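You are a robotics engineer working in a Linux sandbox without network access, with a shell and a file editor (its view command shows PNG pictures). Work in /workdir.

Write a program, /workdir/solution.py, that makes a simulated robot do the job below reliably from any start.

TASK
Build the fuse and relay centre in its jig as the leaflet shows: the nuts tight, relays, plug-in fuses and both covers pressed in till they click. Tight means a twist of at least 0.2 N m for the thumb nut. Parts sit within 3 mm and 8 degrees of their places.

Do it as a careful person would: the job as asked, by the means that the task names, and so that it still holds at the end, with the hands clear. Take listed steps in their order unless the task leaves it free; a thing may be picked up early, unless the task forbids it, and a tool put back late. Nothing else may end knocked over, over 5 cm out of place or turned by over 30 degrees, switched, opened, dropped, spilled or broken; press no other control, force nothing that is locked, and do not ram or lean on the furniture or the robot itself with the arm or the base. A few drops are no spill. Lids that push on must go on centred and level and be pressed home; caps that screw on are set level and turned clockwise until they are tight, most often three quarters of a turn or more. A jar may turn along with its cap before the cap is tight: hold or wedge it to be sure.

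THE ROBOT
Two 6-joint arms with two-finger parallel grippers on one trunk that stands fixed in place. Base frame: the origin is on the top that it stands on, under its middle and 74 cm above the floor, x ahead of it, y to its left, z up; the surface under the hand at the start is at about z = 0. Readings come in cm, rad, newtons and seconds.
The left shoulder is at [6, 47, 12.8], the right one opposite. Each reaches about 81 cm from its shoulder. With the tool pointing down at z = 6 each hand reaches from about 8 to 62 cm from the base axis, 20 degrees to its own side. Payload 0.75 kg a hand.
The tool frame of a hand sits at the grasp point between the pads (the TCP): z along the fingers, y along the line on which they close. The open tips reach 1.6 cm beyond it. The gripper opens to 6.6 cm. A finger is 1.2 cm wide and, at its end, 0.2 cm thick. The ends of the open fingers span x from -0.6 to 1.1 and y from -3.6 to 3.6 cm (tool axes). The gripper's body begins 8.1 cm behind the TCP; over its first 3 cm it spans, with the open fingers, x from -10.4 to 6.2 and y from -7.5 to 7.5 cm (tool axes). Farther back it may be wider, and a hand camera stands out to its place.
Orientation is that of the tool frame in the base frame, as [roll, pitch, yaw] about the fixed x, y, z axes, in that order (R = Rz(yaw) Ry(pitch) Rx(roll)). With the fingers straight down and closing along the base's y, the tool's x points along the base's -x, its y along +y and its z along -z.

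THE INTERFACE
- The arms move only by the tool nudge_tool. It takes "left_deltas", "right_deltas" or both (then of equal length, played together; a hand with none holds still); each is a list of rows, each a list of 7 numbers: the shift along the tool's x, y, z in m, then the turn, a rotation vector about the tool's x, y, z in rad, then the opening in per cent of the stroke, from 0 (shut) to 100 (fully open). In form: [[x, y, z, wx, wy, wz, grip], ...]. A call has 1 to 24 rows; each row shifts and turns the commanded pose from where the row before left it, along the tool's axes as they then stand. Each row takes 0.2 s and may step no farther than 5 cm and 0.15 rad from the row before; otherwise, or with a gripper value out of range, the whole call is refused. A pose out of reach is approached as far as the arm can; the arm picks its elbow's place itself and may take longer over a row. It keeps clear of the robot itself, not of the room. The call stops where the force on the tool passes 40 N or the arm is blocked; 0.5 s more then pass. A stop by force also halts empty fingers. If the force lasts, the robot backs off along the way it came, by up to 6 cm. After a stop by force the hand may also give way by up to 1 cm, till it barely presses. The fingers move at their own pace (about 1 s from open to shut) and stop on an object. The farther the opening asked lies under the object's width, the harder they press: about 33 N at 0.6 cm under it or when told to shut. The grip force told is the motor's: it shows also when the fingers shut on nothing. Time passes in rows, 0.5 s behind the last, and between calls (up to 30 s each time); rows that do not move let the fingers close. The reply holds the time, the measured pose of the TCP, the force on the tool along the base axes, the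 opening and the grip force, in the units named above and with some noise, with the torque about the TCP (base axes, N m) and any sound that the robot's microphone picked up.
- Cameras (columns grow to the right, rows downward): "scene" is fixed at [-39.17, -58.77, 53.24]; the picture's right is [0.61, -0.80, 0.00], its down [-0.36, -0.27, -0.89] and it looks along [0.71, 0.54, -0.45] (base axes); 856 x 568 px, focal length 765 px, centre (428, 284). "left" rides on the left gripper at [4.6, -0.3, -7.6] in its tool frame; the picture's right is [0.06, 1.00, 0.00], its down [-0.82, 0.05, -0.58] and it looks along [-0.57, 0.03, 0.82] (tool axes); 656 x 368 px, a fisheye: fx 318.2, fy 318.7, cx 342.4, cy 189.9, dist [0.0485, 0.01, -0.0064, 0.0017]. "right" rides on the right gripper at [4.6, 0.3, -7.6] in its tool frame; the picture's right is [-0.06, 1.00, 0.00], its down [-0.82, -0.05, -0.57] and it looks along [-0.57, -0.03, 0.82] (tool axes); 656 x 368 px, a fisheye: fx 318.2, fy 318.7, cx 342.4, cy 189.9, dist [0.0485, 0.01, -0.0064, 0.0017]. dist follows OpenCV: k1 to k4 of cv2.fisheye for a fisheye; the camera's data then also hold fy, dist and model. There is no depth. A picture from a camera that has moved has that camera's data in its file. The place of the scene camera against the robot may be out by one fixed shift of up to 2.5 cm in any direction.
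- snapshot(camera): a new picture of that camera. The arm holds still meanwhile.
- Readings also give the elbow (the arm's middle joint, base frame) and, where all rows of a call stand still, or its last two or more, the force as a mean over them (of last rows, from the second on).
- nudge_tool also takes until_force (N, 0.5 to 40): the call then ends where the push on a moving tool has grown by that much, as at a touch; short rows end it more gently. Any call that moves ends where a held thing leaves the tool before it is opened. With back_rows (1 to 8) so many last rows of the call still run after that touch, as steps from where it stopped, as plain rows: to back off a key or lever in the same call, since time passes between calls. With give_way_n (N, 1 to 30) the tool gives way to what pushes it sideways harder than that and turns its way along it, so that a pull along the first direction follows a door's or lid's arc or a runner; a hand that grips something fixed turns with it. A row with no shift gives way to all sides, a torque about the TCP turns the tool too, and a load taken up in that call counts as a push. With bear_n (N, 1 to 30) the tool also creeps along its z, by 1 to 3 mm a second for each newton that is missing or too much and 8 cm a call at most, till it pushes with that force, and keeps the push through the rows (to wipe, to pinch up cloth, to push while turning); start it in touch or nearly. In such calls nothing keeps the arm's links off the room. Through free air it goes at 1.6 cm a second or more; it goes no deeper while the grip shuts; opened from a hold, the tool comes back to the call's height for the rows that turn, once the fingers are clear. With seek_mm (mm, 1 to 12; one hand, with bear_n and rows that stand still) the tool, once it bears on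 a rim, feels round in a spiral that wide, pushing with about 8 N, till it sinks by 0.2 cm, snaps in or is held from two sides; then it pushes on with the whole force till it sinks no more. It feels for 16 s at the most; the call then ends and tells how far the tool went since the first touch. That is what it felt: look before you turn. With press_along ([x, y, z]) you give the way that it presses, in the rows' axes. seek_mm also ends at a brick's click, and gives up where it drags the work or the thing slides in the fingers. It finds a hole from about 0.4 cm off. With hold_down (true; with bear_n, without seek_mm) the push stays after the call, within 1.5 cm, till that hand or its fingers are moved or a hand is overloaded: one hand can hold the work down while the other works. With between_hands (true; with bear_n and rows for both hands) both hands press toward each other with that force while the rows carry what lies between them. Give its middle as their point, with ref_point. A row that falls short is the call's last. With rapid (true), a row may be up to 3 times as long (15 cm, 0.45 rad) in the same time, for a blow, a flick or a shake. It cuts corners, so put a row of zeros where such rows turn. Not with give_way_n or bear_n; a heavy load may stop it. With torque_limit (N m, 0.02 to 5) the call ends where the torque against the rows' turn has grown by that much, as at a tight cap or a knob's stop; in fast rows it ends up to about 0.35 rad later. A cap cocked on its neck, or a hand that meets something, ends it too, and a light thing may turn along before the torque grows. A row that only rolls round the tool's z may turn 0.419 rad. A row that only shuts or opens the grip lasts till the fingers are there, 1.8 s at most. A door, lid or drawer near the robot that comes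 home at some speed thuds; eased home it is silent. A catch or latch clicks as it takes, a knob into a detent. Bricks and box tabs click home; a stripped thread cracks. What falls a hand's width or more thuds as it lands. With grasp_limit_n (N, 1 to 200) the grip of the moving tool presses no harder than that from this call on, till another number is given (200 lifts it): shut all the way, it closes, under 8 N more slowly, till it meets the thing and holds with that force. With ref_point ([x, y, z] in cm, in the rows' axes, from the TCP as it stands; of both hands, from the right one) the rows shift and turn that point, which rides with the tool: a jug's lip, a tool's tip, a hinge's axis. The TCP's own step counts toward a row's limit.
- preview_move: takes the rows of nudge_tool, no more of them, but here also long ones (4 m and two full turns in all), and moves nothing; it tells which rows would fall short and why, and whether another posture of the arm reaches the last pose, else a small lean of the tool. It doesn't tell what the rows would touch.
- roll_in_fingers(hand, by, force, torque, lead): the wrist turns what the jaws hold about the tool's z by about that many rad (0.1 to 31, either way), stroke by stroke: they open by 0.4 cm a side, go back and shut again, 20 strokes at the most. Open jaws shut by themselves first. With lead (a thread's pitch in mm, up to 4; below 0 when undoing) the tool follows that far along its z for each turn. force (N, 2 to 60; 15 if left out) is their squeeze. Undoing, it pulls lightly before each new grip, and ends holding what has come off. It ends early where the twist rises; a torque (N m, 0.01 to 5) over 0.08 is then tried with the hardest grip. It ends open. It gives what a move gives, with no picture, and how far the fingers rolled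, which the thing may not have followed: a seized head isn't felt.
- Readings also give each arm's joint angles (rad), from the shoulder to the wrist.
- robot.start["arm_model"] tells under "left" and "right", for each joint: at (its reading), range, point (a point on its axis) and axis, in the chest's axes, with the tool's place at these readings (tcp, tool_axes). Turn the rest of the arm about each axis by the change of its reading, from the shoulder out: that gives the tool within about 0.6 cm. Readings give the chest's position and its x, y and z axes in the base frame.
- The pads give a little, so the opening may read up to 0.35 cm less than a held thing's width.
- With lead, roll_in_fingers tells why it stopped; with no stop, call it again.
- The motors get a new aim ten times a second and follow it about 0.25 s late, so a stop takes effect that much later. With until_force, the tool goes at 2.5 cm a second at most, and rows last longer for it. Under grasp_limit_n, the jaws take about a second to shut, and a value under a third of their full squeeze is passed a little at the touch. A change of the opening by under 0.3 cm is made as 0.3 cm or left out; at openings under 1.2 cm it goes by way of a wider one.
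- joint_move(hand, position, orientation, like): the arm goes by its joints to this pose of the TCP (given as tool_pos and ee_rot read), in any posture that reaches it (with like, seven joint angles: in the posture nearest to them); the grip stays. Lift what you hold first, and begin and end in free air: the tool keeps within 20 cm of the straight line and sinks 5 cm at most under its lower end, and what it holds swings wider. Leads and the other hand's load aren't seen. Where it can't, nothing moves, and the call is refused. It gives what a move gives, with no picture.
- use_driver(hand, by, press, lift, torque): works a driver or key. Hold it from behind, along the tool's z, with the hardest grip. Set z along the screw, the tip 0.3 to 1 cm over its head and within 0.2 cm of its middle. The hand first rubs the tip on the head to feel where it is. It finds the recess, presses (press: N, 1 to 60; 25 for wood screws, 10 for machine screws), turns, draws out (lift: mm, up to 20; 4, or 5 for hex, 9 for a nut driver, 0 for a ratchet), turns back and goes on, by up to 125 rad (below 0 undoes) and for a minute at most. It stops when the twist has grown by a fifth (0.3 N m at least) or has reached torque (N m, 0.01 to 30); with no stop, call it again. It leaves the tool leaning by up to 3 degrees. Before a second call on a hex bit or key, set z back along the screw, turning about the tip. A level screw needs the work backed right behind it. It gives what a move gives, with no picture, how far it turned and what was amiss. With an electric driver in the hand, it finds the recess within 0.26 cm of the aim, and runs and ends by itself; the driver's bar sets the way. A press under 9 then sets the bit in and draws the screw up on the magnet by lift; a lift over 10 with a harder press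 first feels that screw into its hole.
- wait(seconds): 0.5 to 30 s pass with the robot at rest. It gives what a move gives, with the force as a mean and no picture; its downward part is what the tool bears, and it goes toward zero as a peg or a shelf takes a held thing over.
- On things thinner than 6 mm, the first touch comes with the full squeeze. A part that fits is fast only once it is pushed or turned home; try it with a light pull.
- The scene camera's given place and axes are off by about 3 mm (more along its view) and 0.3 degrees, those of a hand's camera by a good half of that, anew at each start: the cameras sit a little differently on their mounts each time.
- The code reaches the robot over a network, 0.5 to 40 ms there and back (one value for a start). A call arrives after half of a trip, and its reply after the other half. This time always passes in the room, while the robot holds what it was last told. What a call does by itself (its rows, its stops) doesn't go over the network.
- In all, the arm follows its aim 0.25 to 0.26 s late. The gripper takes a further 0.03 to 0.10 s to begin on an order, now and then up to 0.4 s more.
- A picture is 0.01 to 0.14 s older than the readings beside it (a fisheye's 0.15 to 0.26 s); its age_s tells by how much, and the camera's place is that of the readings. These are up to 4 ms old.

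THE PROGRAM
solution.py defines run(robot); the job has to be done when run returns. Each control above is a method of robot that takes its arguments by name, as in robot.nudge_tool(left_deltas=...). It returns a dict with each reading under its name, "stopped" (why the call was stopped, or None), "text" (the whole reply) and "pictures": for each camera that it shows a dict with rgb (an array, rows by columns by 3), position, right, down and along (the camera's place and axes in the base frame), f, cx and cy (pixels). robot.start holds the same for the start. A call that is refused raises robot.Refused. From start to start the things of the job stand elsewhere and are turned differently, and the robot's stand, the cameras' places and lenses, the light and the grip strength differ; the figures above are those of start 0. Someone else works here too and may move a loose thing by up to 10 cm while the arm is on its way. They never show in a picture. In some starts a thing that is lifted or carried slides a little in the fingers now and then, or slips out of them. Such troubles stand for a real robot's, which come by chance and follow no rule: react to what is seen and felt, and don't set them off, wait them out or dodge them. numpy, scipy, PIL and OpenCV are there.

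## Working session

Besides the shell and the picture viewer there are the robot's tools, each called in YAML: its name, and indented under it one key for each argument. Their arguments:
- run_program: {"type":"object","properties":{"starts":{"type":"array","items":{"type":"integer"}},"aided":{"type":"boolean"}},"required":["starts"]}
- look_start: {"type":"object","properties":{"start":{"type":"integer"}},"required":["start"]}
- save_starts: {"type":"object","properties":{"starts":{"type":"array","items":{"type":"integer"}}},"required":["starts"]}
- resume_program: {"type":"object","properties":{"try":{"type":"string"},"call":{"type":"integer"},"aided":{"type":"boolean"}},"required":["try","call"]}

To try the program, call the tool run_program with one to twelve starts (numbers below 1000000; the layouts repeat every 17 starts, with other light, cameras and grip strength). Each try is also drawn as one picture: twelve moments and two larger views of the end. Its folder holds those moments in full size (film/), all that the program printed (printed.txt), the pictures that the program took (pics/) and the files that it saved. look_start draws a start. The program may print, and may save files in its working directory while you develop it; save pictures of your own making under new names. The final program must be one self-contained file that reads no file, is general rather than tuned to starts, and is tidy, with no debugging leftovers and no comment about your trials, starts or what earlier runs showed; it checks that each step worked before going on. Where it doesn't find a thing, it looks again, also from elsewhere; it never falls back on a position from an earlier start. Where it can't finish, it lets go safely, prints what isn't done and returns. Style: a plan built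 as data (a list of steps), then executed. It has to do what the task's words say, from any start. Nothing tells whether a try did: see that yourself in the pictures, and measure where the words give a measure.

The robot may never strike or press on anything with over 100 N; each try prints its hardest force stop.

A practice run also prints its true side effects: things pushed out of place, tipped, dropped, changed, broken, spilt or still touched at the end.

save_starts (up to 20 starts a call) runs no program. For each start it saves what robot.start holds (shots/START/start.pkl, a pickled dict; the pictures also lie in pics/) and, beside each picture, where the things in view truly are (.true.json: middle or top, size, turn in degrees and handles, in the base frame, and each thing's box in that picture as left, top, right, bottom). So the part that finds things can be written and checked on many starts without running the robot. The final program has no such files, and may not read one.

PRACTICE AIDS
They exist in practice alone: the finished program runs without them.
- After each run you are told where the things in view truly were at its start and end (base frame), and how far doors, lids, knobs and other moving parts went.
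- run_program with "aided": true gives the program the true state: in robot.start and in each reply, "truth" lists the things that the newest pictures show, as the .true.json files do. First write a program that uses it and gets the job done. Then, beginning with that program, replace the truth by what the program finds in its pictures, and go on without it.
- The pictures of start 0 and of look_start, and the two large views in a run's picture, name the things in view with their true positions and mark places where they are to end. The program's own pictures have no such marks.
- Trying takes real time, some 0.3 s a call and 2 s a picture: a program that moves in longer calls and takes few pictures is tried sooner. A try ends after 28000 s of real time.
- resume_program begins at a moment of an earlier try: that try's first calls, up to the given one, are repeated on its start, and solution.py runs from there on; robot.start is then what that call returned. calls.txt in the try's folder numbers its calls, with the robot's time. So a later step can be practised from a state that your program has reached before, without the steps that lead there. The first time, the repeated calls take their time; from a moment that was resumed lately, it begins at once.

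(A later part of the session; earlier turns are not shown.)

run_program:
  starts: [13,14,15,16,17,19,21,24,25,20,28,29]
  aided: true

```text
start 13: the program ran to its end; ended at 5070 s after 3566 calls; force stops 2, the hardest at 42 N; side effects: none; picture: runs/036_start13/film.png
truly, at the start (base frame, cm): copper busbar middle [19.1, 6.0, 0.7], turned 76.0 degrees; strip fuse middle [13.2, 13.4, 0.9], turned 172.0 degrees; strip fuse middle [60.1, 22.6, 0.7], turned 81.0 degrees; power relay middle [23.3, -38.0, 2.7], turned 0.0 degrees; power relay middle [26.8, -50.2, 1.3], turned 26.0 degrees; micro relay middle [14.6, -14.6, 0.8], turned -91.0 degrees; micro relay middle [8.2, -22.4, 0.8], turned 179.0 degrees; plug-in fuse middle [29.1, -56.1, 0.5], turned 77.0 degrees; plug-in fuse middle [13.3, -35.8, 0.5], turned -163.0 degrees; plug-in fuse middle [39.7, -7.3, 0.7], turned -12.0 degrees; plug-in fuse middle [41.6, -20.0, 0.5], turned 76.0 degrees; plug-in fuse middle [38.0, -26.3, 0.5], turned -119.0 degrees; plug-in fuse middle [30.6, -27.8, 0.5], turned 114.0 degrees; thumb nut middle [37.5, 16.0, 1.1], turned -9.0 degrees; thumb nut middle [42.6, 5.3, 1.1], turned -179.0 degrees; thumb nut middle [11.8, -7.3, 1.1], turned -119.0 degrees
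truly, at the end (base frame, cm): copper busbar middle [30.5, 4.2, 4.7], turned 90.0 degrees; strip fuse middle [33.1, 1.6, 4.6], turned 90.0 degrees; strip fuse middle [27.8, 1.7, 4.6], turned 90.0 degrees; power relay middle [33.0, -6.8, 3.7], turned 90.0 degrees; power relay middle [27.8, -6.8, 3.7], turned -90.0 degrees; micro relay middle [27.8, -11.0, 3.7], turned -90.0 degrees; micro relay middle [33.0, -11.0, 3.6], turned -90.0 degrees; plug-in fuse middle [29.1, -56.1, 0.5], turned 77.0 degrees; plug-in fuse middle [33.0, -14.1, 3.4], turned -90.0 degrees; plug-in fuse middle [39.7, -7.3, 0.7], turned -12.0 degrees; plug-in fuse middle [27.8, -14.1, 3.4], turned -90.0 degrees; plug-in fuse middle [40.2, -24.3, 0.5], turned -84.0 degrees; plug-in fuse middle [30.6, -27.8, 0.5], turned 112.0 degrees; thumb nut middle [33.0, 4.2, 5.5], turned -58.0 degrees; thumb nut middle [27.8, -0.9, 5.5], turned 121.0 degrees; thumb nut middle [33.0, -0.9, 5.5], turned -59.0 degrees
STOPPED 40 A fuse, far row: it was not found
Stopped at 40 A fuse, far row: it was not found. Not done: 
END troubles 20 t=5070 calls=3566 cpu=427 real=5206

start 14: the program ran to its end; ended at 1923 s after 1513 calls; force stops 3, the hardest at 40 N; side effects: none; picture: runs/036_start14/film.png
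truly, at the start (base frame, cm): copper busbar middle [23.0, 23.6, 0.7], turned 92.0 degrees; strip fuse middle [45.0, 44.6, 0.7], turned 10.0 degrees; strip fuse middle [13.9, 31.7, 0.7], turned 38.0 degrees; power relay middle [31.6, -16.3, 1.3], turned 83.0 degrees; power relay middle [6.2, -15.2, 1.3], turned -37.0 degrees; micro relay middle [16.3, -9.4, 0.8], turned 8.0 degrees; micro relay middle [5.2, -8.7, 0.8], turned 136.0 degrees; plug-in fuse middle [13.2, 12.0, 0.5], turned 124.0 degrees; plug-in fuse middle [43.3, -14.5, 0.5], turned 91.0 degrees; plug-in fuse middle [44.0, -7.0, 0.5], turned -13.0 degrees; plug-in fuse middle [25.5, -45.9, 0.5], turned -9.0 degrees; plug-in fuse middle [7.4, -25.5, 0.5], turned 59.0 degrees; plug-in fuse middle [15.8, -1.3, 0.5], turned 60.0 degrees; thumb nut middle [37.7, 21.4, 1.1], turned -124.0 degrees; thumb nut middle [30.2, 47.9, 1.1], turned 85.0 degrees; thumb nut middle [43.6, 23.4, 1.1], turned 54.0 degrees
truly, at the end (base frame, cm): copper busbar middle [30.5, 14.2, 4.7], turned 90.0 degrees; strip fuse middle [33.0, 11.7, 4.6], turned -90.0 degrees; strip fuse middle [27.9, 11.6, 4.6], turned 90.0 degrees; power relay middle [27.9, 3.3, 3.7], turned -90.0 degrees; power relay middle [33.1, 3.3, 3.7], turned -90.0 degrees; micro relay middle [27.9, -0.9, 3.7], turned -90.0 degrees; micro relay middle [33.2, -0.9, 3.7], turned -90.0 degrees; plug-in fuse middle [27.9, -6.6, 3.4], turned -90.0 degrees; plug-in fuse middle [33.1, -4.0, 3.4], turned -90.0 degrees; plug-in fuse middle [33.1, -9.2, 3.4], turned -90.0 degrees; plug-in fuse middle [27.9, -4.0, 3.4], turned -90.0 degrees; plug-in fuse middle [33.1, -6.6, 3.4], turned -90.0 degrees; plug-in fuse middle [27.9, -9.2, 3.4], turned -90.0 degrees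; thumb nut middle [27.9, 14.2, 5.5], turned 155.0 degrees; thumb nut middle [33.1, 14.2, 5.5], turned -98.0 degrees; thumb nut middle [27.9, 9.1, 5.5], turned -33.0 degrees
END troubles 0 t=1923 calls=1513 cpu=82 real=3111

start 15: the program ran to its end; ended at 2055 s after 1608 calls; force stops 2, the hardest at 47 N; side effects: none; picture: runs/036_start15/film.png
truly, at the start (base frame, cm): copper busbar middle [44.1, 15.8, 0.7], turned -175.0 degrees; strip fuse middle [18.7, 39.9, 0.7], turned -82.0 degrees; strip fuse middle [43.1, 38.2, 1.5], turned 103.0 degrees; power relay middle [16.3, -14.8, 1.3], turned 60.0 degrees; power relay middle [10.7, -15.9, 1.3], turned -74.0 degrees; micro relay middle [14.1, -35.2, 0.8], turned 129.0 degrees; micro relay middle [33.0, -44.2, 0.8], turned 43.0 degrees; plug-in fuse middle [27.4, -51.0, 0.5], turned -31.0 degrees; plug-in fuse middle [42.1, -15.9, 0.5], turned 160.0 degrees; plug-in fuse middle [21.5, -0.6, 0.9], turned -180.0 degrees; plug-in fuse middle [41.7, -48.2, 0.5], turned 6.0 degrees; plug-in fuse middle [15.0, -22.3, 0.5], turned -2.0 degrees; plug-in fuse middle [40.0, -3.2, 0.5], turned -169.0 degrees; thumb nut middle [13.4, 3.1, 1.1], turned -53.0 degrees; thumb nut middle [44.3, 26.3, 1.3], turned -95.0 degrees; thumb nut middle [13.7, 15.1, 1.1], turned 72.0 degrees
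truly, at the end (base frame, cm): copper busbar middle [30.6, 9.2, 4.7], turned -90.0 degrees; strip fuse middle [33.1, 6.6, 4.6], turned -90.0 degrees; strip fuse middle [28.0, 6.6, 4.6], turned -90.0 degrees; power relay middle [27.9, -1.8, 3.7], turned -90.0 degrees; power relay middle [33.1, -1.8, 3.7], turned -90.0 degrees; micro relay middle [33.1, -6.0, 3.7], turned -90.0 degrees; micro relay middle [27.9, -6.0, 3.7], turned -90.0 degrees; plug-in fuse middle [33.1, -9.1, 3.4], turned -90.0 degrees; plug-in fuse middle [27.9, -11.7, 3.4], turned -90.0 degrees; plug-in fuse middle [33.1, -14.3, 3.4], turned -90.0 degrees; plug-in fuse middle [27.9, -9.1, 3.4], turned -90.0 degrees; plug-in fuse middle [33.1, -11.7, 3.4], turned -90.0 degrees; plug-in fuse middle [27.9, -14.3, 3.5], turned -90.0 degrees; thumb nut middle [27.9, 4.1, 5.5], turned -144.0 degrees; thumb nut middle [33.1, 4.1, 5.5], turned -176.0 degrees; thumb nut middle [27.9, 9.2, 5.5], turned -151.0 degrees
END troubles 3 t=2055 calls=1608 cpu=92 real=3085

start 16: the program ran to its end; ended at 2088 s after 1600 calls; force stops 3, the hardest at 42 N; side effects: none; picture: runs/036_start16/film.png
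truly, at the start (base frame, cm): copper busbar middle [17.6, 33.6, 0.7], turned -18.0 degrees; strip fuse middle [40.3, 22.1, 0.7], turned 97.0 degrees; strip fuse middle [39.8, 33.9, 1.5], turned -37.0 degrees; power relay middle [42.5, 0.1, 1.3], turned 178.0 degrees; power relay middle [30.4, -35.0, 1.3], turned -163.0 degrees; micro relay middle [16.7, 16.6, 0.8], turned -141.0 degrees; micro relay middle [14.6, 6.8, 0.8], turned -134.0 degrees; plug-in fuse middle [19.6, -11.3, 0.5], turned 143.0 degrees; plug-in fuse middle [11.9, -21.1, 0.5], turned 122.0 degrees; plug-in fuse middle [27.6, -10.7, 0.5], turned 163.0 degrees; plug-in fuse middle [20.5, 4.9, 0.5], turned 52.0 degrees; plug-in fuse middle [13.5, -29.3, 0.5], turned -165.0 degrees; plug-in fuse middle [17.2, -5.3, 0.5], turned 14.0 degrees; thumb nut middle [21.2, 54.3, 1.1], turned -118.0 degrees; thumb nut middle [45.1, 22.5, 1.1], turned 21.0 degrees; thumb nut middle [44.0, 5.6, 1.1], turned 5.0 degrees
truly, at the end (base frame, cm): copper busbar middle [30.6, 19.2, 4.7], turned -90.0 degrees; strip fuse middle [33.2, 16.6, 4.6], turned 90.0 degrees; strip fuse middle [27.9, 16.6, 4.6], turned -90.0 degrees; power relay middle [27.9, 8.2, 3.7], turned -90.0 degrees; power relay middle [33.1, 8.2, 3.7], turned -90.0 degrees; micro relay middle [27.9, 4.0, 3.7], turned -90.0 degrees; micro relay middle [33.1, 4.0, 3.7], turned -90.0 degrees; plug-in fuse middle [27.9, -1.7, 3.4], turned -90.0 degrees; plug-in fuse middle [33.1, 0.9, 3.4], turned -90.0 degrees; plug-in fuse middle [28.0, 0.9, 3.4], turned -90.0 degrees; plug-in fuse middle [33.1, -4.3, 3.4], turned -90.0 degrees; plug-in fuse middle [33.1, -1.7, 3.4], turned -90.0 degrees; plug-in fuse middle [27.9, -4.3, 3.4], turned -90.0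 degrees; thumb nut middle [33.2, 19.2, 5.5], turned 80.0 degrees; thumb nut middle [33.1, 14.1, 5.5], turned 156.0 degrees; thumb nut middle [27.9, 14.1, 5.5], turned -107.0 degrees
END troubles 0 t=2088 calls=1600 cpu=80 real=3239

start 17: the program ran to its end; ended at 2213 s after 1683 calls; force stops 6, the hardest at 44 N; side effects: none; picture: runs/036_start17/film.png
truly, at the start (base frame, cm): copper busbar middle [37.4, 42.6, 2.0], turned -53.0 degrees; strip fuse middle [18.1, 18.9, 0.7], turned -57.0 degrees; strip fuse middle [43.0, 19.3, 0.7], turned 100.0 degrees; power relay middle [40.2, -13.2, 1.5], turned 21.0 degrees; power relay middle [17.6, -14.7, 1.3], turned -61.0 degrees; micro relay middle [20.9, -5.7, 0.8], turned -111.0 degrees; micro relay middle [9.3, -3.5, 0.8], turned 91.0 degrees; plug-in fuse middle [44.0, -12.0, 0.5], turned 33.0 degrees; plug-in fuse middle [42.6, 6.3, 0.5], turned 58.0 degrees; plug-in fuse middle [40.8, 0.0, 0.5], turned -20.0 degrees; plug-in fuse middle [15.9, -5.3, 0.5], turned -105.0 degrees; plug-in fuse middle [4.8, -21.7, 0.5], turned -119.0 degrees; plug-in fuse middle [35.1, -18.1, 0.5], turned -27.0 degrees; thumb nut middle [41.4, 31.9, 1.9], turned 162.0 degrees; thumb nut middle [33.9, 48.7, 1.1], turned -123.0 degrees; thumb nut middle [9.7, 25.7, 1.1], turned -129.0 degrees
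truly, at the end (base frame, cm): copper busbar middle [30.5, 14.2, 4.7], turned -90.0 degrees; strip fuse middle [33.1, 11.6, 4.6], turned -90.0 degrees; strip fuse middle [27.9, 11.6, 4.6], turned 90.0 degrees; power relay middle [28.0, 3.3, 3.7], turned -90.0 degrees; power relay middle [33.2, 3.3, 3.7], turned -90.0 degrees; micro relay middle [28.0, -0.9, 3.7], turned -90.0 degrees; micro relay middle [33.2, -0.9, 3.7], turned -90.0 degrees; plug-in fuse middle [33.2, -4.0, 3.4], turned -90.0 degrees; plug-in fuse middle [28.0, -6.6, 3.4], turned -90.0 degrees; plug-in fuse middle [33.1, -9.2, 3.4], turned -90.0 degrees; plug-in fuse middle [28.0, -4.0, 3.5], turned -90.0 degrees; plug-in fuse middle [33.2, -6.6, 3.4], turned -90.0 degrees; plug-in fuse middle [27.9, -9.2, 3.4], turned -90.0 degrees; thumb nut middle [33.2, 9.1, 5.5], turned -20.0 degrees; thumb nut middle [28.0, 14.2, 5.5], turned 49.0 degrees; thumb nut middle [33.2, 14.2, 5.5], turned -106.0 degrees
END troubles 4 t=2213 calls=1683 cpu=102 real=3312

start 19: the program ran to its end; ended at 2011 s after 1575 calls; force stops 5, the hardest at 42 N; side effects: none; picture: runs/036_start19/film.png
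truly, at the start (base frame, cm): copper busbar middle [26.4, 41.2, 1.5], turned -67.0 degrees; strip fuse middle [17.9, 2.1, 0.7], turned 127.0 degrees; strip fuse middle [25.8, 28.7, 1.5], turned 87.0 degrees; power relay middle [39.6, -14.0, 1.8], turned 0.0 degrees; power relay middle [7.7, -20.9, 1.3], turned -67.0 degrees; micro relay middle [24.0, -40.4, 0.8], turned -49.0 degrees; micro relay middle [15.7, -8.5, 0.8], turned 44.0 degrees; plug-in fuse middle [8.6, -30.3, 0.5], turned 154.0 degrees; plug-in fuse middle [19.9, -35.2, 1.7], turned 180.0 degrees; plug-in fuse middle [40.8, -0.7, 0.5], turned 83.0 degrees; plug-in fuse middle [15.1, -14.3, 0.5], turned -134.0 degrees; plug-in fuse middle [37.2, -42.3, 0.5], turned -95.0 degrees; plug-in fuse middle [31.3, -42.9, 0.5], turned -35.0 degrees; thumb nut middle [3.1, 14.7, 1.1], turned -41.0 degrees; thumb nut middle [42.0, 16.6, 1.1], turned 16.0 degrees; thumb nut middle [31.1, 23.4, 1.2], turned -174.0 degrees
truly, at the end (base frame, cm): copper busbar middle [30.5, 14.1, 4.7], turned -90.0 degrees; strip fuse middle [33.0, 11.6, 4.6], turned 90.0 degrees; strip fuse middle [27.9, 11.6, 4.6], turned 90.0 degrees; power relay middle [27.9, 3.3, 3.7], turned -90.0 degrees; power relay middle [33.1, 3.2, 3.7], turned -90.0 degrees; micro relay middle [33.1, -1.0, 3.7], turned -90.0 degrees; micro relay middle [27.9, -0.9, 3.7], turned -90.0 degrees; plug-in fuse middle [33.1, -4.1, 3.4], turned -90.0 degrees; plug-in fuse middle [27.8, -6.6, 3.4], turned 90.0 degrees; plug-in fuse middle [33.1, -9.3, 3.4], turned -90.0 degrees; plug-in fuse middle [27.9, -4.0, 3.4], turned -90.0 degrees; plug-in fuse middle [33.1, -6.7, 3.4], turned -90.0 degrees; plug-in fuse middle [27.9, -9.2, 3.4], turned -90.0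 degrees; thumb nut middle [27.9, 14.2, 5.5], turned -73.0 degrees; thumb nut middle [27.9, 9.1, 5.5], turned 134.0 degrees; thumb nut middle [33.1, 9.1, 5.5], turned -37.0 degrees
END troubles 0 t=2011 calls=1575 cpu=90 real=3136

start 21: the program ran to its end; ended at 4453 s after 3150 calls; force stops 1, the hardest at 40 N; side effects: none; picture: runs/036_start21/film.png
truly, at the start (base frame, cm): copper busbar middle [20.2, 40.6, 0.7], turned -109.0 degrees; strip fuse middle [45.9, 33.9, 0.7], turned -149.0 degrees; strip fuse middle [13.7, 31.0, 0.7], turned 172.0 degrees; power relay middle [40.8, -16.8, 1.3], turned -68.0 degrees; power relay middle [20.1, -17.8, 1.3], turned 66.0 degrees; micro relay middle [19.4, -22.2, 0.8], turned 168.0 degrees; micro relay middle [14.5, 0.5, 0.8], turned 50.0 degrees; plug-in fuse middle [26.9, -54.7, 0.5], turned -27.0 degrees; plug-in fuse middle [8.6, -16.1, 0.5], turned -175.0 degrees; plug-in fuse middle [20.6, -9.8, 0.5], turned -125.0 degrees; plug-in fuse middle [15.9, -27.3, 0.5], turned -106.0 degrees; plug-in fuse middle [14.5, -36.4, 0.5], turned -83.0 degrees; plug-in fuse middle [27.7, -27.8, 0.5], turned -151.0 degrees; thumb nut middle [55.5, 18.2, 1.1], turned -11.0 degrees; thumb nut middle [21.8, 29.3, 1.9], turned -166.0 degrees; thumb nut middle [15.9, 8.4, 1.1], turned 163.0 degrees
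truly, at the end (base frame, cm): copper busbar middle [30.4, 4.1, 4.7], turned -90.0 degrees; strip fuse middle [33.0, 1.7, 4.6], turned 90.0 degrees; strip fuse middle [27.9, 1.7, 4.6], turned 89.0 degrees; power relay middle [27.9, -6.7, 3.7], turned -90.0 degrees; power relay middle [33.0, -6.7, 3.7], turned -90.0 degrees; micro relay middle [33.1, -10.9, 3.7], turned -90.0 degrees; micro relay middle [27.9, -10.9, 3.7], turned -90.0 degrees; plug-in fuse middle [33.1, -14.0, 3.4], turned -90.0 degrees; plug-in fuse middle [27.9, -16.6, 3.4], turned -90.0 degrees; plug-in fuse middle [33.1, -19.2, 3.4], turned -90.0 degrees; plug-in fuse middle [27.9, -14.0, 3.4], turned -90.0 degrees; plug-in fuse middle [33.0, -16.6, 3.4], turned -90.0 degrees; plug-in fuse middle [27.9, -19.2, 3.5], turned -90.0 degrees; thumb nut middle [33.1, -0.9, 5.5], turned 86.0 degrees; thumb nut middle [33.1, 4.2, 5.5], turned 103.0 degrees; thumb nut middle [27.9, 4.2, 5.5], turned -7.0 degrees
END troubles 11 t=4453 calls=3150 cpu=434 real=5444

start 24: the program ran to its end; ended at 1483 s after 1154 calls; force stops 1, the hardest at 44 N; side effects: none; picture: runs/036_start24/film.png
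truly, at the start (base frame, cm): copper busbar middle [34.5, 35.4, 1.8], turned 1.0 degrees; strip fuse middle [41.7, 12.6, 0.7], turned -15.0 degrees; strip fuse middle [17.9, 6.3, 0.7], turned 76.0 degrees; power relay middle [21.6, -14.8, 1.8], turned 165.0 degrees; power relay middle [28.3, -53.4, 1.3], turned 44.0 degrees; micro relay middle [3.2, -26.9, 0.8], turned 145.0 degrees; micro relay middle [13.7, -15.4, 0.8], turned 86.0 degrees; plug-in fuse middle [15.1, -30.2, 0.5], turned 74.0 degrees; plug-in fuse middle [19.1, -22.8, 0.5], turned 174.0 degrees; plug-in fuse middle [17.0, -39.4, 0.5], turned -91.0 degrees; plug-in fuse middle [8.5, -14.7, 0.5], turned -42.0 degrees; plug-in fuse middle [47.2, -34.5, 0.5], turned -155.0 degrees; plug-in fuse middle [64.7, -32.4, 0.5], turned 92.0 degrees; thumb nut middle [9.7, 33.4, 1.1], turned 8.0 degrees; thumb nut middle [14.5, 23.8, 1.1], turned 116.0 degrees; thumb nut middle [44.9, 35.0, 1.9], turned -173.0 degrees
truly, at the end (base frame, cm): copper busbar middle [30.4, 4.1, 4.7], turned -90.0 degrees; strip fuse middle [33.0, 1.6, 4.6], turned -90.0 degrees; strip fuse middle [27.9, 1.5, 4.6], turned 90.0 degrees; power relay middle [27.8, -6.9, 3.8], turned -90.0 degrees; power relay middle [33.0, -6.9, 3.7], turned -90.0 degrees; micro relay middle [33.0, -11.1, 3.6], turned -90.0 degrees; micro relay middle [27.9, -11.1, 3.7], turned -90.0 degrees; plug-in fuse middle [33.0, -14.2, 3.4], turned -90.0 degrees; plug-in fuse middle [19.1, -22.8, 0.5], turned 174.0 degrees; plug-in fuse middle [17.0, -39.4, 0.5], turned -91.0 degrees; plug-in fuse middle [8.5, -14.7, 0.5], turned -42.0 degrees; plug-in fuse middle [47.2, -34.5, 0.5], turned -155.0 degrees; plug-in fuse middle [64.7, -32.4, 0.5], turned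 92.0 degrees; thumb nut middle [33.1, 4.1, 5.5], turned -61.0 degrees; thumb nut middle [27.9, 4.1, 5.5], turned 71.0 degrees; thumb nut middle [27.9, -1.0, 5.5], turned -14.0 degrees
STOPPED 30 A fuse, near row: the arm fell short
Stopped at 30 A fuse, near row: the arm fell short. Not done: 
END troubles 16 t=1483 calls=1154 cpu=83 real=2380

start 25: the program ran to its end; ended at 2212 s after 1766 calls; force stops 16, the hardest at 54 N; side effects: none; picture: runs/036_start25/film.png
truly, at the start (base frame, cm): copper busbar middle [21.3, 16.8, 0.7], turned -104.0 degrees; strip fuse middle [17.7, 8.1, 0.7], turned -68.0 degrees; strip fuse middle [50.2, 23.9, 0.7], turned 3.0 degrees; power relay middle [10.3, -5.0, 1.3], turned -138.0 degrees; power relay middle [16.6, -17.3, 1.3], turned -175.0 degrees; micro relay middle [11.1, -34.8, 0.8], turned 60.0 degrees; micro relay middle [17.2, -1.5, 0.8], turned 114.0 degrees; plug-in fuse middle [7.3, -29.0, 0.5], turned -171.0 degrees; plug-in fuse middle [31.8, -47.1, 0.5], turned -178.0 degrees; plug-in fuse middle [64.4, -29.3, 0.5], turned 52.0 degrees; plug-in fuse middle [43.1, -17.3, 0.5], turned -66.0 degrees; plug-in fuse middle [25.6, -47.1, 0.5], turned 42.0 degrees; plug-in fuse middle [46.0, -5.1, 0.5], turned 137.0 degrees; thumb nut middle [16.7, 38.8, 1.1], turned 89.0 degrees; thumb nut middle [41.0, 23.2, 1.9], turned -96.0 degrees; thumb nut middle [12.1, 26.5, 1.1], turned 92.0 degrees
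truly, at the end (base frame, cm): copper busbar middle [30.5, 9.1, 4.7], turned -90.0 degrees; strip fuse middle [33.1, 6.5, 4.6], turned -90.0 degrees; strip fuse middle [27.9, 6.5, 4.6], turned 90.0 degrees; power relay middle [27.9, -1.8, 3.7], turned -90.0 degrees; power relay middle [33.1, -1.9, 3.8], turned -90.0 degrees; micro relay middle [33.1, -6.1, 3.7], turned -90.0 degrees; micro relay middle [27.9, -6.0, 3.7], turned -90.0 degrees; plug-in fuse middle [33.1, -9.2, 3.4], turned -90.0 degrees; plug-in fuse middle [27.9, -11.7, 3.5], turned -90.0 degrees; plug-in fuse middle [33.1, -14.4, 3.4], turned -90.0 degrees; plug-in fuse middle [27.9, -9.1, 3.4], turned -90.0 degrees; plug-in fuse middle [33.1, -11.8, 3.4], turned -90.0 degrees; plug-in fuse middle [27.9, -14.3, 3.5], turned -90.0 degrees; thumb nut middle [33.1, 9.1, 5.5], turned -52.0 degrees; thumb nut middle [33.1, 4.0, 5.5], turned 156.0 degrees; thumb nut middle [27.9, 9.1, 5.5], turned -7.0 degrees
STOPPED stud cover: it did not click
Stopped at stud cover: it did not click. Not done: 
END troubles 16 t=2212 calls=1766 cpu=89 real=3396

start 20: the program ran to its end; ended at 1951 s after 1494 calls; force stops 1, the hardest at 46 N; side effects: none; picture: runs/036_start20/film.png
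truly, at the start (base frame, cm): copper busbar middle [26.1, 40.2, 1.5], turned 147.0 degrees; strip fuse middle [18.4, 30.0, 0.7], turned -97.0 degrees; strip fuse middle [44.3, 35.3, 0.8], turned 12.0 degrees; power relay middle [7.9, -7.8, 1.3], turned -58.0 degrees; power relay middle [14.8, -0.5, 1.3], turned -152.0 degrees; micro relay middle [35.5, -41.7, 0.8], turned -167.0 degrees; micro relay middle [1.6, -22.9, 0.8], turned 91.0 degrees; plug-in fuse middle [13.1, -15.9, 0.5], turned 38.0 degrees; plug-in fuse middle [19.0, -16.1, 0.5], turned -129.0 degrees; plug-in fuse middle [42.6, -15.1, 0.5], turned 137.0 degrees; plug-in fuse middle [12.2, -23.8, 0.5], turned -144.0 degrees; plug-in fuse middle [44.2, -5.9, 0.5], turned 37.0 degrees; plug-in fuse middle [10.7, -31.7, 0.5], turned -125.0 degrees; thumb nut middle [21.5, 20.6, 1.2], turned -155.0 degrees; thumb nut middle [16.9, 10.3, 1.1], turned 46.0 degrees; thumb nut middle [43.0, 14.7, 1.1], turned -47.0 degrees
truly, at the end (base frame, cm): copper busbar middle [30.6, 14.0, 4.7], turned 90.0 degrees; strip fuse middle [33.1, 11.5, 4.6], turned -90.0 degrees; strip fuse middle [28.0, 11.5, 4.6], turned -90.0 degrees; power relay middle [33.2, 3.2, 3.7], turned -90.0 degrees; power relay middle [28.0, 3.2, 3.7], turned -90.0 degrees; micro relay middle [28.0, -1.0, 3.7], turned -90.0 degrees; micro relay middle [33.2, -1.0, 3.7], turned -90.0 degrees; plug-in fuse middle [33.2, -4.1, 3.4], turned -90.0 degrees; plug-in fuse middle [28.0, -6.7, 3.4], turned -90.0 degrees; plug-in fuse middle [33.2, -9.3, 3.5], turned -90.0 degrees; plug-in fuse middle [27.9, -4.1, 3.4], turned -90.0 degrees; plug-in fuse middle [33.2, -6.7, 3.4], turned -90.0 degrees; plug-in fuse middle [27.9, -9.3, 3.4], turned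 -90.0 degrees; thumb nut middle [33.2, 14.1, 5.5], turned 7.0 degrees; thumb nut middle [28.0, 14.1, 5.5], turned -125.0 degrees; thumb nut middle [28.0, 9.0, 5.5], turned 49.0 degrees
END troubles 0 t=1950 calls=1494 cpu=76 real=3086

start 28: the program ran to its end; ended at 1922 s after 1502 calls; force stops 1, the hardest at 40 N; side effects: none; picture: runs/036_start28/film.png
truly, at the start (base frame, cm): copper busbar middle [16.7, 23.5, 0.7], turned -154.0 degrees; strip fuse middle [15.8, 0.7, 0.7], turned 149.0 degrees; strip fuse middle [43.8, 21.8, 0.8], turned 140.0 degrees; power relay middle [21.0, -17.4, 1.5], turned 179.0 degrees; power relay middle [33.3, -25.8, 1.3], turned -113.0 degrees; micro relay middle [37.0, -56.7, 0.8], turned -70.0 degrees; micro relay middle [14.3, -5.8, 0.8], turned -141.0 degrees; plug-in fuse middle [20.3, -7.6, 0.5], turned -23.0 degrees; plug-in fuse middle [43.1, -21.5, 0.5], turned -153.0 degrees; plug-in fuse middle [59.8, -34.4, 0.5], turned 70.0 degrees; plug-in fuse middle [43.5, -28.2, 0.5], turned 62.0 degrees; plug-in fuse middle [22.6, -54.3, 0.5], turned -75.0 degrees; plug-in fuse middle [21.7, -23.4, 0.7], turned -174.0 degrees; thumb nut middle [34.6, 31.6, 1.9], turned -69.0 degrees; thumb nut middle [27.4, 42.2, 1.1], turned 50.0 degrees; thumb nut middle [11.9, 13.7, 1.1], turned 171.0 degrees
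truly, at the end (base frame, cm): copper busbar middle [30.5, 4.1, 4.7], turned 90.0 degrees; strip fuse middle [33.1, 1.6, 4.6], turned 90.0 degrees; strip fuse middle [28.0, 1.6, 4.6], turned 90.0 degrees; power relay middle [33.1, -6.8, 3.7], turned -90.0 degrees; power relay middle [27.9, -6.8, 3.7], turned -90.0 degrees; micro relay middle [33.1, -11.0, 3.7], turned -90.0 degrees; micro relay middle [27.9, -11.0, 3.7], turned -90.0 degrees; plug-in fuse middle [33.1, -14.1, 3.4], turned -90.0 degrees; plug-in fuse middle [27.8, -16.7, 3.4], turned -90.0 degrees; plug-in fuse middle [33.0, -19.3, 3.4], turned -90.0 degrees; plug-in fuse middle [27.9, -14.1, 3.4], turned -90.0 degrees; plug-in fuse middle [33.0, -16.7, 3.4], turned -90.0 degrees; plug-in fuse middle [27.9, -19.3, 3.5], turned -90.0 degrees; thumb nut middle [27.9, 4.2, 5.5], turned 121.0 degrees; thumb nut middle [33.1, 4.2, 5.5], turned -129.0 degrees; thumb nut middle [33.1, -0.9, 5.5], turned 107.0 degrees
END troubles 0 t=1922 calls=1502 cpu=88 real=3043

start 29: the program ran to its end; ended at 2261 s after 1708 calls; force stops 0; side effects: none; picture: runs/036_start29/film.png
truly, at the start (base frame, cm): copper busbar middle [18.4, 10.9, 0.7], turned 23.0 degrees; strip fuse middle [19.6, 48.3, 0.7], turned 118.0 degrees; strip fuse middle [30.7, 21.5, 1.1], turned 34.0 degrees; power relay middle [15.9, -4.7, 1.3], turned 18.0 degrees; power relay middle [34.5, -40.2, 1.3], turned -32.0 degrees; micro relay middle [19.3, -13.7, 0.8], turned 168.0 degrees; micro relay middle [44.5, 3.8, 0.8], turned 47.0 degrees; plug-in fuse middle [38.9, -15.7, 0.5], turned 71.0 degrees; plug-in fuse middle [12.6, -19.0, 0.5], turned 67.0 degrees; plug-in fuse middle [32.3, -46.7, 0.5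], turned -158.0 degrees; plug-in fuse middle [9.8, 0.1, 0.5], turned 55.0 degrees; plug-in fuse middle [43.6, -3.2, 0.5], turned -7.0 degrees; plug-in fuse middle [29.2, -17.7, 0.5], turned -10.0 degrees; thumb nut middle [24.6, 21.8, 1.3], turned 177.0 degrees; thumb nut middle [12.8, 10.0, 1.1], turned 21.0 degrees; thumb nut middle [42.4, 9.2, 1.1], turned -112.0 degrees
truly, at the end (base frame, cm): copper busbar middle [30.5, 14.2, 4.7], turned -90.0 degrees; strip fuse middle [33.1, 11.6, 4.6], turned -90.0 degrees; strip fuse middle [28.0, 11.7, 4.6], turned -90.0 degrees; power relay middle [28.0, 3.2, 3.7], turned -90.0 degrees; power relay middle [33.2, 3.2, 3.7], turned -90.0 degrees; micro relay middle [33.1, -1.0, 3.7], turned -90.0 degrees; micro relay middle [27.9, -1.0, 3.7], turned -90.0 degrees; plug-in fuse middle [27.9, -6.7, 3.4], turned -90.0 degrees; plug-in fuse middle [33.1, -4.1, 3.4], turned -90.0 degrees; plug-in fuse middle [27.9, -4.1, 3.4], turned -90.0 degrees; plug-in fuse middle [33.1, -9.3, 3.4], turned -90.0 degrees; plug-in fuse middle [33.1, -6.7, 3.4], turned -90.0 degrees; plug-in fuse middle [27.9, -9.3, 3.4], turned -90.0 degrees; thumb nut middle [28.0, 14.2, 5.5], turned 132.0 degrees; thumb nut middle [33.1, 9.1, 5.5], turned -174.0 degrees; thumb nut middle [27.9, 9.1, 5.5], turned 38.0 degrees
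END troubles 0 t=2261 calls=1708 cpu=90 real=3527
```

```bash
cd /workdir; for d in runs/036_*; do echo == $d; grep -E "TROUBLE|STOPPED" $d/log.txt | cut -c1-150; done
```

```text
== runs/036_start13
 276   TROUBLE 150 A strip fuse there is no way to take it
1125   TROUBLE 20 A fuse, far row the arm fell short
1139   TROUBLE 20 A fuse, far row the arm fell short
1154   TROUBLE 20 A fuse, far row the arm fell short
1292   TROUBLE 30 A fuse, near row it is no longer where it was
1306   TROUBLE 30 A fuse, near row something is in the way
1546   TROUBLE 40 A fuse, far row it was not found
1701   TROUBLE 40 A fuse, far row it was not found
1856   TROUBLE 40 A fuse, far row it was not found
2011   TROUBLE 40 A fuse, far row it was not found
2166   TROUBLE 40 A fuse, far row it was not found
2321   TROUBLE 40 A fuse, far row it was not found
2476   TROUBLE 40 A fuse, far row it was not found
2631   TROUBLE 40 A fuse, far row it was not found
2786   TROUBLE 40 A fuse, far row it was not found
2941   TROUBLE 40 A fuse, far row it was not found
3096   TROUBLE 40 A fuse, far row it was not found
3251   TROUBLE 40 A fuse, far row it was not found
3406   TROUBLE 40 A fuse, far row it was not found
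3561   TROUBLE 40 A fuse, far row it was not found
3561 STOPPED 40 A fuse, far row: it was not found
== runs/036_start14
== runs/036_start15
 164   TROUBLE 150 A strip fuse the arm fell short
 168   TROUBLE 150 A strip fuse the arm fell short
 942   TROUBLE micro relay, near row stopped in row 1 (right hand): the force on the tool passed its limit at 47 N (the readings are from after the st
== runs/036_start16
== runs/036_start17
 670   TROUBLE power relay, far row it did not click
 737   TROUBLE power relay, near row stopped in row 1 (right hand): the force on the tool passed its limit at 40 N (the readings are from after the st
1247   TROUBLE 20 A fuse, near row it is no longer where it was
1601   TROUBLE socket cover stopped in row 5 (right hand): the held thing left the tool; the commanded pose is now the measured one
== runs/036_start19
== runs/036_start20
== runs/036_start21
 118   TROUBLE busbar the arm fell short
 370   TROUBLE 100 A strip fuse it was not found
 525   TROUBLE 100 A strip fuse it was not found
 680   TROUBLE 100 A strip fuse it was not found
 835   TROUBLE 100 A strip fuse it was not found
 990   TROUBLE 100 A strip fuse it was not found
1145   TROUBLE 100 A strip fuse it was not found
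1300   TROUBLE 100 A strip fuse it was not found
1455   TROUBLE 100 A strip fuse it was not found
1610   TROUBLE 100 A strip fuse it was not found
2699   TROUBLE 40 A fuse, far row the arm fell short
== runs/036_start24
 538   TROUBLE thumb nut 2, far row stopped in row 5 (left hand): the held thing left the tool; the commanded pose is now the measured one
 808   TROUBLE micro relay, far row no free way
1096   TROUBLE 30 A fuse, near row the arm fell short
1100   TROUBLE 30 A fuse, near row the arm fell short
1104   TROUBLE 30 A fuse, near row the arm fell short
1108   TROUBLE 30 A fuse, near row the arm fell short
1112   TROUBLE 30 A fuse, near row the arm fell short
1116   TROUBLE 30 A fuse, near row the arm fell short
1120   TROUBLE 30 A fuse, near row the arm fell short
1124   TROUBLE 30 A fuse, near row the arm fell short
1128   TROUBLE 30 A fuse, near row the arm fell short
1132   TROUBLE 30 A fuse, near row the arm fell short
1136   TROUBLE 30 A fuse, near row the arm fell short
1140   TROUBLE 30 A fuse, near row the arm fell short
1144   TROUBLE 30 A fuse, near row the arm fell short
1148   TROUBLE 30 A fuse, near row the arm fell short
1148 STOPPED 30 A fuse, near row: the arm fell short
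== runs/036_start25
 202   TROUBLE 100 A strip fuse it is no longer where it was
 595   TROUBLE thumb nut 2, near row the fingers did not get down to it
1500   TROUBLE stud cover it did not click
1520   TROUBLE stud cover it did not click
1540   TROUBLE stud cover it did not click
1561   TROUBLE stud cover it did not click
1581   TROUBLE stud cover it did not click
1601   TROUBLE stud cover it did not click
1622   TROUBLE stud cover it did not click
1643   TROUBLE stud cover it did not click
1663   TROUBLE stud cover it did not click
1683   TROUBLE stud cover it did not click
1704   TROUBLE stud cover it did not click
1723   TROUBLE stud cover it did not click
1743   TROUBLE stud cover it did not click
1762   TROUBLE stud cover it did not click
1762 STOPPED stud cover: it did not click
== runs/036_start28
== runs/036_start29
```

```bash
cd /workdir; awk '$1>=1440 && $1<=1565' runs/036_start25/log.txt | cut -c1-170; grep -E "pressed" runs/036_start*/log.txt | awk -F: '{print}' | tail -0
```

```text
1441    box 0.50 seen 238 [-0.17  -0.018 -0.042  0.005 -0.004  0.004]
1441    measure 60 A fuse, near row [ 0.01 -0.05  0.3 ] angle 0.9 score 0.78 seen 31
1442 CKPT stud cover t=1914 cpu=83 real=2952
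1449   examine stud cover 2 [63.66 32.39  5.44] up [-0.01 -0.    1.  ] score 0.49 doubt 0.00 odd 0.00
1449   move True left cost 0.18 tilts 15 15 width 1.6 [30.9  6.3  9.4]
1452    last look 0.47 (was 0.49) seen 128 [ 0.19  0.04 -0.05]
1458    at grip [ 0.05 -0.06 -0.03] [13.2 -3.2 -0.2]
1459    shut 1.52 1.6
1462    in hand 0.41 seen 91 [-0.011 -0.025 -0.008 -0.002 -0.001  0.001]
1466    in hand 0.48 seen 91 [-0.008 -0.027 -0.018 -0.    -0.008  0.   ]
1466    box 0.40 seen 191 [-0.134  0.119  0.282  0.007  0.    -0.001]
1473    in hand 0.49 seen 91 [-0.009 -0.025 -0.017 -0.001 -0.006 -0.   ]
1473    box 0.53 seen 187 [-0.106  0.034  0.147  0.002 -0.    -0.002]
1473    over its place [-0.01 -0.08 -0.63] [-0.3  0.1 -0. ]
1477    entered [-0.05  0.19 -0.02] [ 0.9 -1.   1.6]
1478    seated [-0.07  0.19  0.15] [ 0.7 -0.7  1.7]
1483    box 0.43 seen 359 [-0.096 -0.123  0.034 -0.007 -0.004 -0.002]
1483    measure stud cover [ 0.04 -0.08  0.1 ] angle 0.4 score 0.53 seen 136
1486    box 0.46 seen 164 [-0.098 -0.199 -0.056 -0.006 -0.001 -0.001]
1492    touch [-0.01  0.01 -0.12] [ 1.  -0.2 16.4]
1493    press 7 [-0.    0.01 -0.12] [-1.8  3.3 18.1] []
1494    press 14 [-0.01  0.01 -0.12] [-3.1  5.6 18.3] []
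1495    press 21 [-0.01  0.01 -0.12] [-0.4  1.4 26.1] []
1496    press 28 [-0.   -0.   -0.12] [-1.3  2.8 28.5] []
1497    press 35 [-0.01  0.   -0.12] [ 0.9  0.1 38.8] []
1498    pressed [-0.01  0.01 -0.12] [ 1.9 -2.3  4.9] [] stopped in row 2 (left hand): the force on the tool passed its limit at 41 N (the readings are from after the stop
1500   TROUBLE stud cover it did not click
1504    box 0.41 seen 424 [-0.077 -0.174  0.007 -0.01  -0.005 -0.001]
1504    measure stud cover [ 0.01 -0.01  0.05] angle 0.3 score 0.58 seen 145
1507    box 0.46 seen 162 [-0.079 -0.238 -0.047 -0.007 -0.    -0.001]
1513    touch [-0.13 -0.03 -0.13] [ 1.8 -0.7 15.8]
1514    press 7 [-0.13 -0.03 -0.13] [ 1.9  0.3 19.2] []
1515    press 14 [-0.13 -0.03 -0.13] [ 2.2  0.3 25.2] []
1516    press 21 [-0.13 -0.03 -0.13] [-2.   6.6 23.2] []
1517    press 28 [-0.13 -0.04 -0.13] [ 2.8  1.  32.4] []
1518    pressed [-0.13 -0.03 -0.13] [ 1.  -2.9  5.3] [] stopped in row 2 (left hand): the force on the tool passed its limit at 48 N (the readings are from after the stop
1520   TROUBLE stud cover it did not click
1524    box 0.44 seen 462 [-0.086 -0.125 -0.021 -0.008 -0.005 -0.   ]
1524    measure stud cover [ 0.   -0.02  0.04] angle 0.8 score 0.59 seen 146
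1527    box 0.39 seen 138 [-0.146 -0.24  -0.095 -0.005  0.008 -0.002]
1533    touch [ 0.06  0.01 -0.15] [ 2.1 -1.7 16.1]
1534    press 7 [ 0.06  0.02 -0.15] [ 0.6 -0.6 18.9] []
1535    press 14 [ 0.06  0.02 -0.15] [ 1.6 -0.8 22.9] []
1536    press 21 [ 0.05  0.01 -0.15] [ 0.5 -1.5 28.4] []
1537    press 28 [ 0.05  0.   -0.15] [ 1.4 -1.6 32.7] []
1538    pressed [ 0.05  0.01 -0.16] [ 1.9 -2.9  4.5] [] stopped in row 2 (left hand): the force on the tool passed its limit at 51 N (the readings are from after the stop
1540   TROUBLE stud cover it did not click
1544    box 0.46 seen 460 [-0.107 -0.159 -0.021 -0.007 -0.005 -0.002]
1544    measure stud cover [0.01 0.   0.05] angle 0.5 score 0.60 seen 145
1547    box 0.45 seen 153 [-0.115 -0.222 -0.081 -0.005  0.001 -0.001]
1553    touch [-0.09 -0.01 -0.16] [ 2.7 -0.9 16.5]
1554    press 7 [-0.09 -0.02 -0.16] [ 1.8  0.1 19.9] []
1555    press 14 [-0.09 -0.02 -0.16] [-0.4  3.6 21.5] []
1556    press 21 [-0.1  -0.01 -0.16] [ 2.2  0.6 29.9] []
1557    press 28 [-0.1  -0.01 -0.16] [-1.5  5.  27.7] []
1558    press 35 [-0.1  -0.02 -0.16] [-2.7  5.2 31.9] []
1559    pressed [-0.1  -0.01 -0.16] [ 1.1 -3.6  5.7] [] stopped in row 2 (left hand): the force on the tool passed its limit at 54 N (the readings are from after the stop
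1561   TROUBLE stud cover it did not click
1565    box 0.41 seen 422 [-0.086 -0.151 -0.037 -0.006 -0.002 -0.   ]
1565    measure stud cover [0.   0.02 0.05] angle 0.4 score 0.60 seen 145
```

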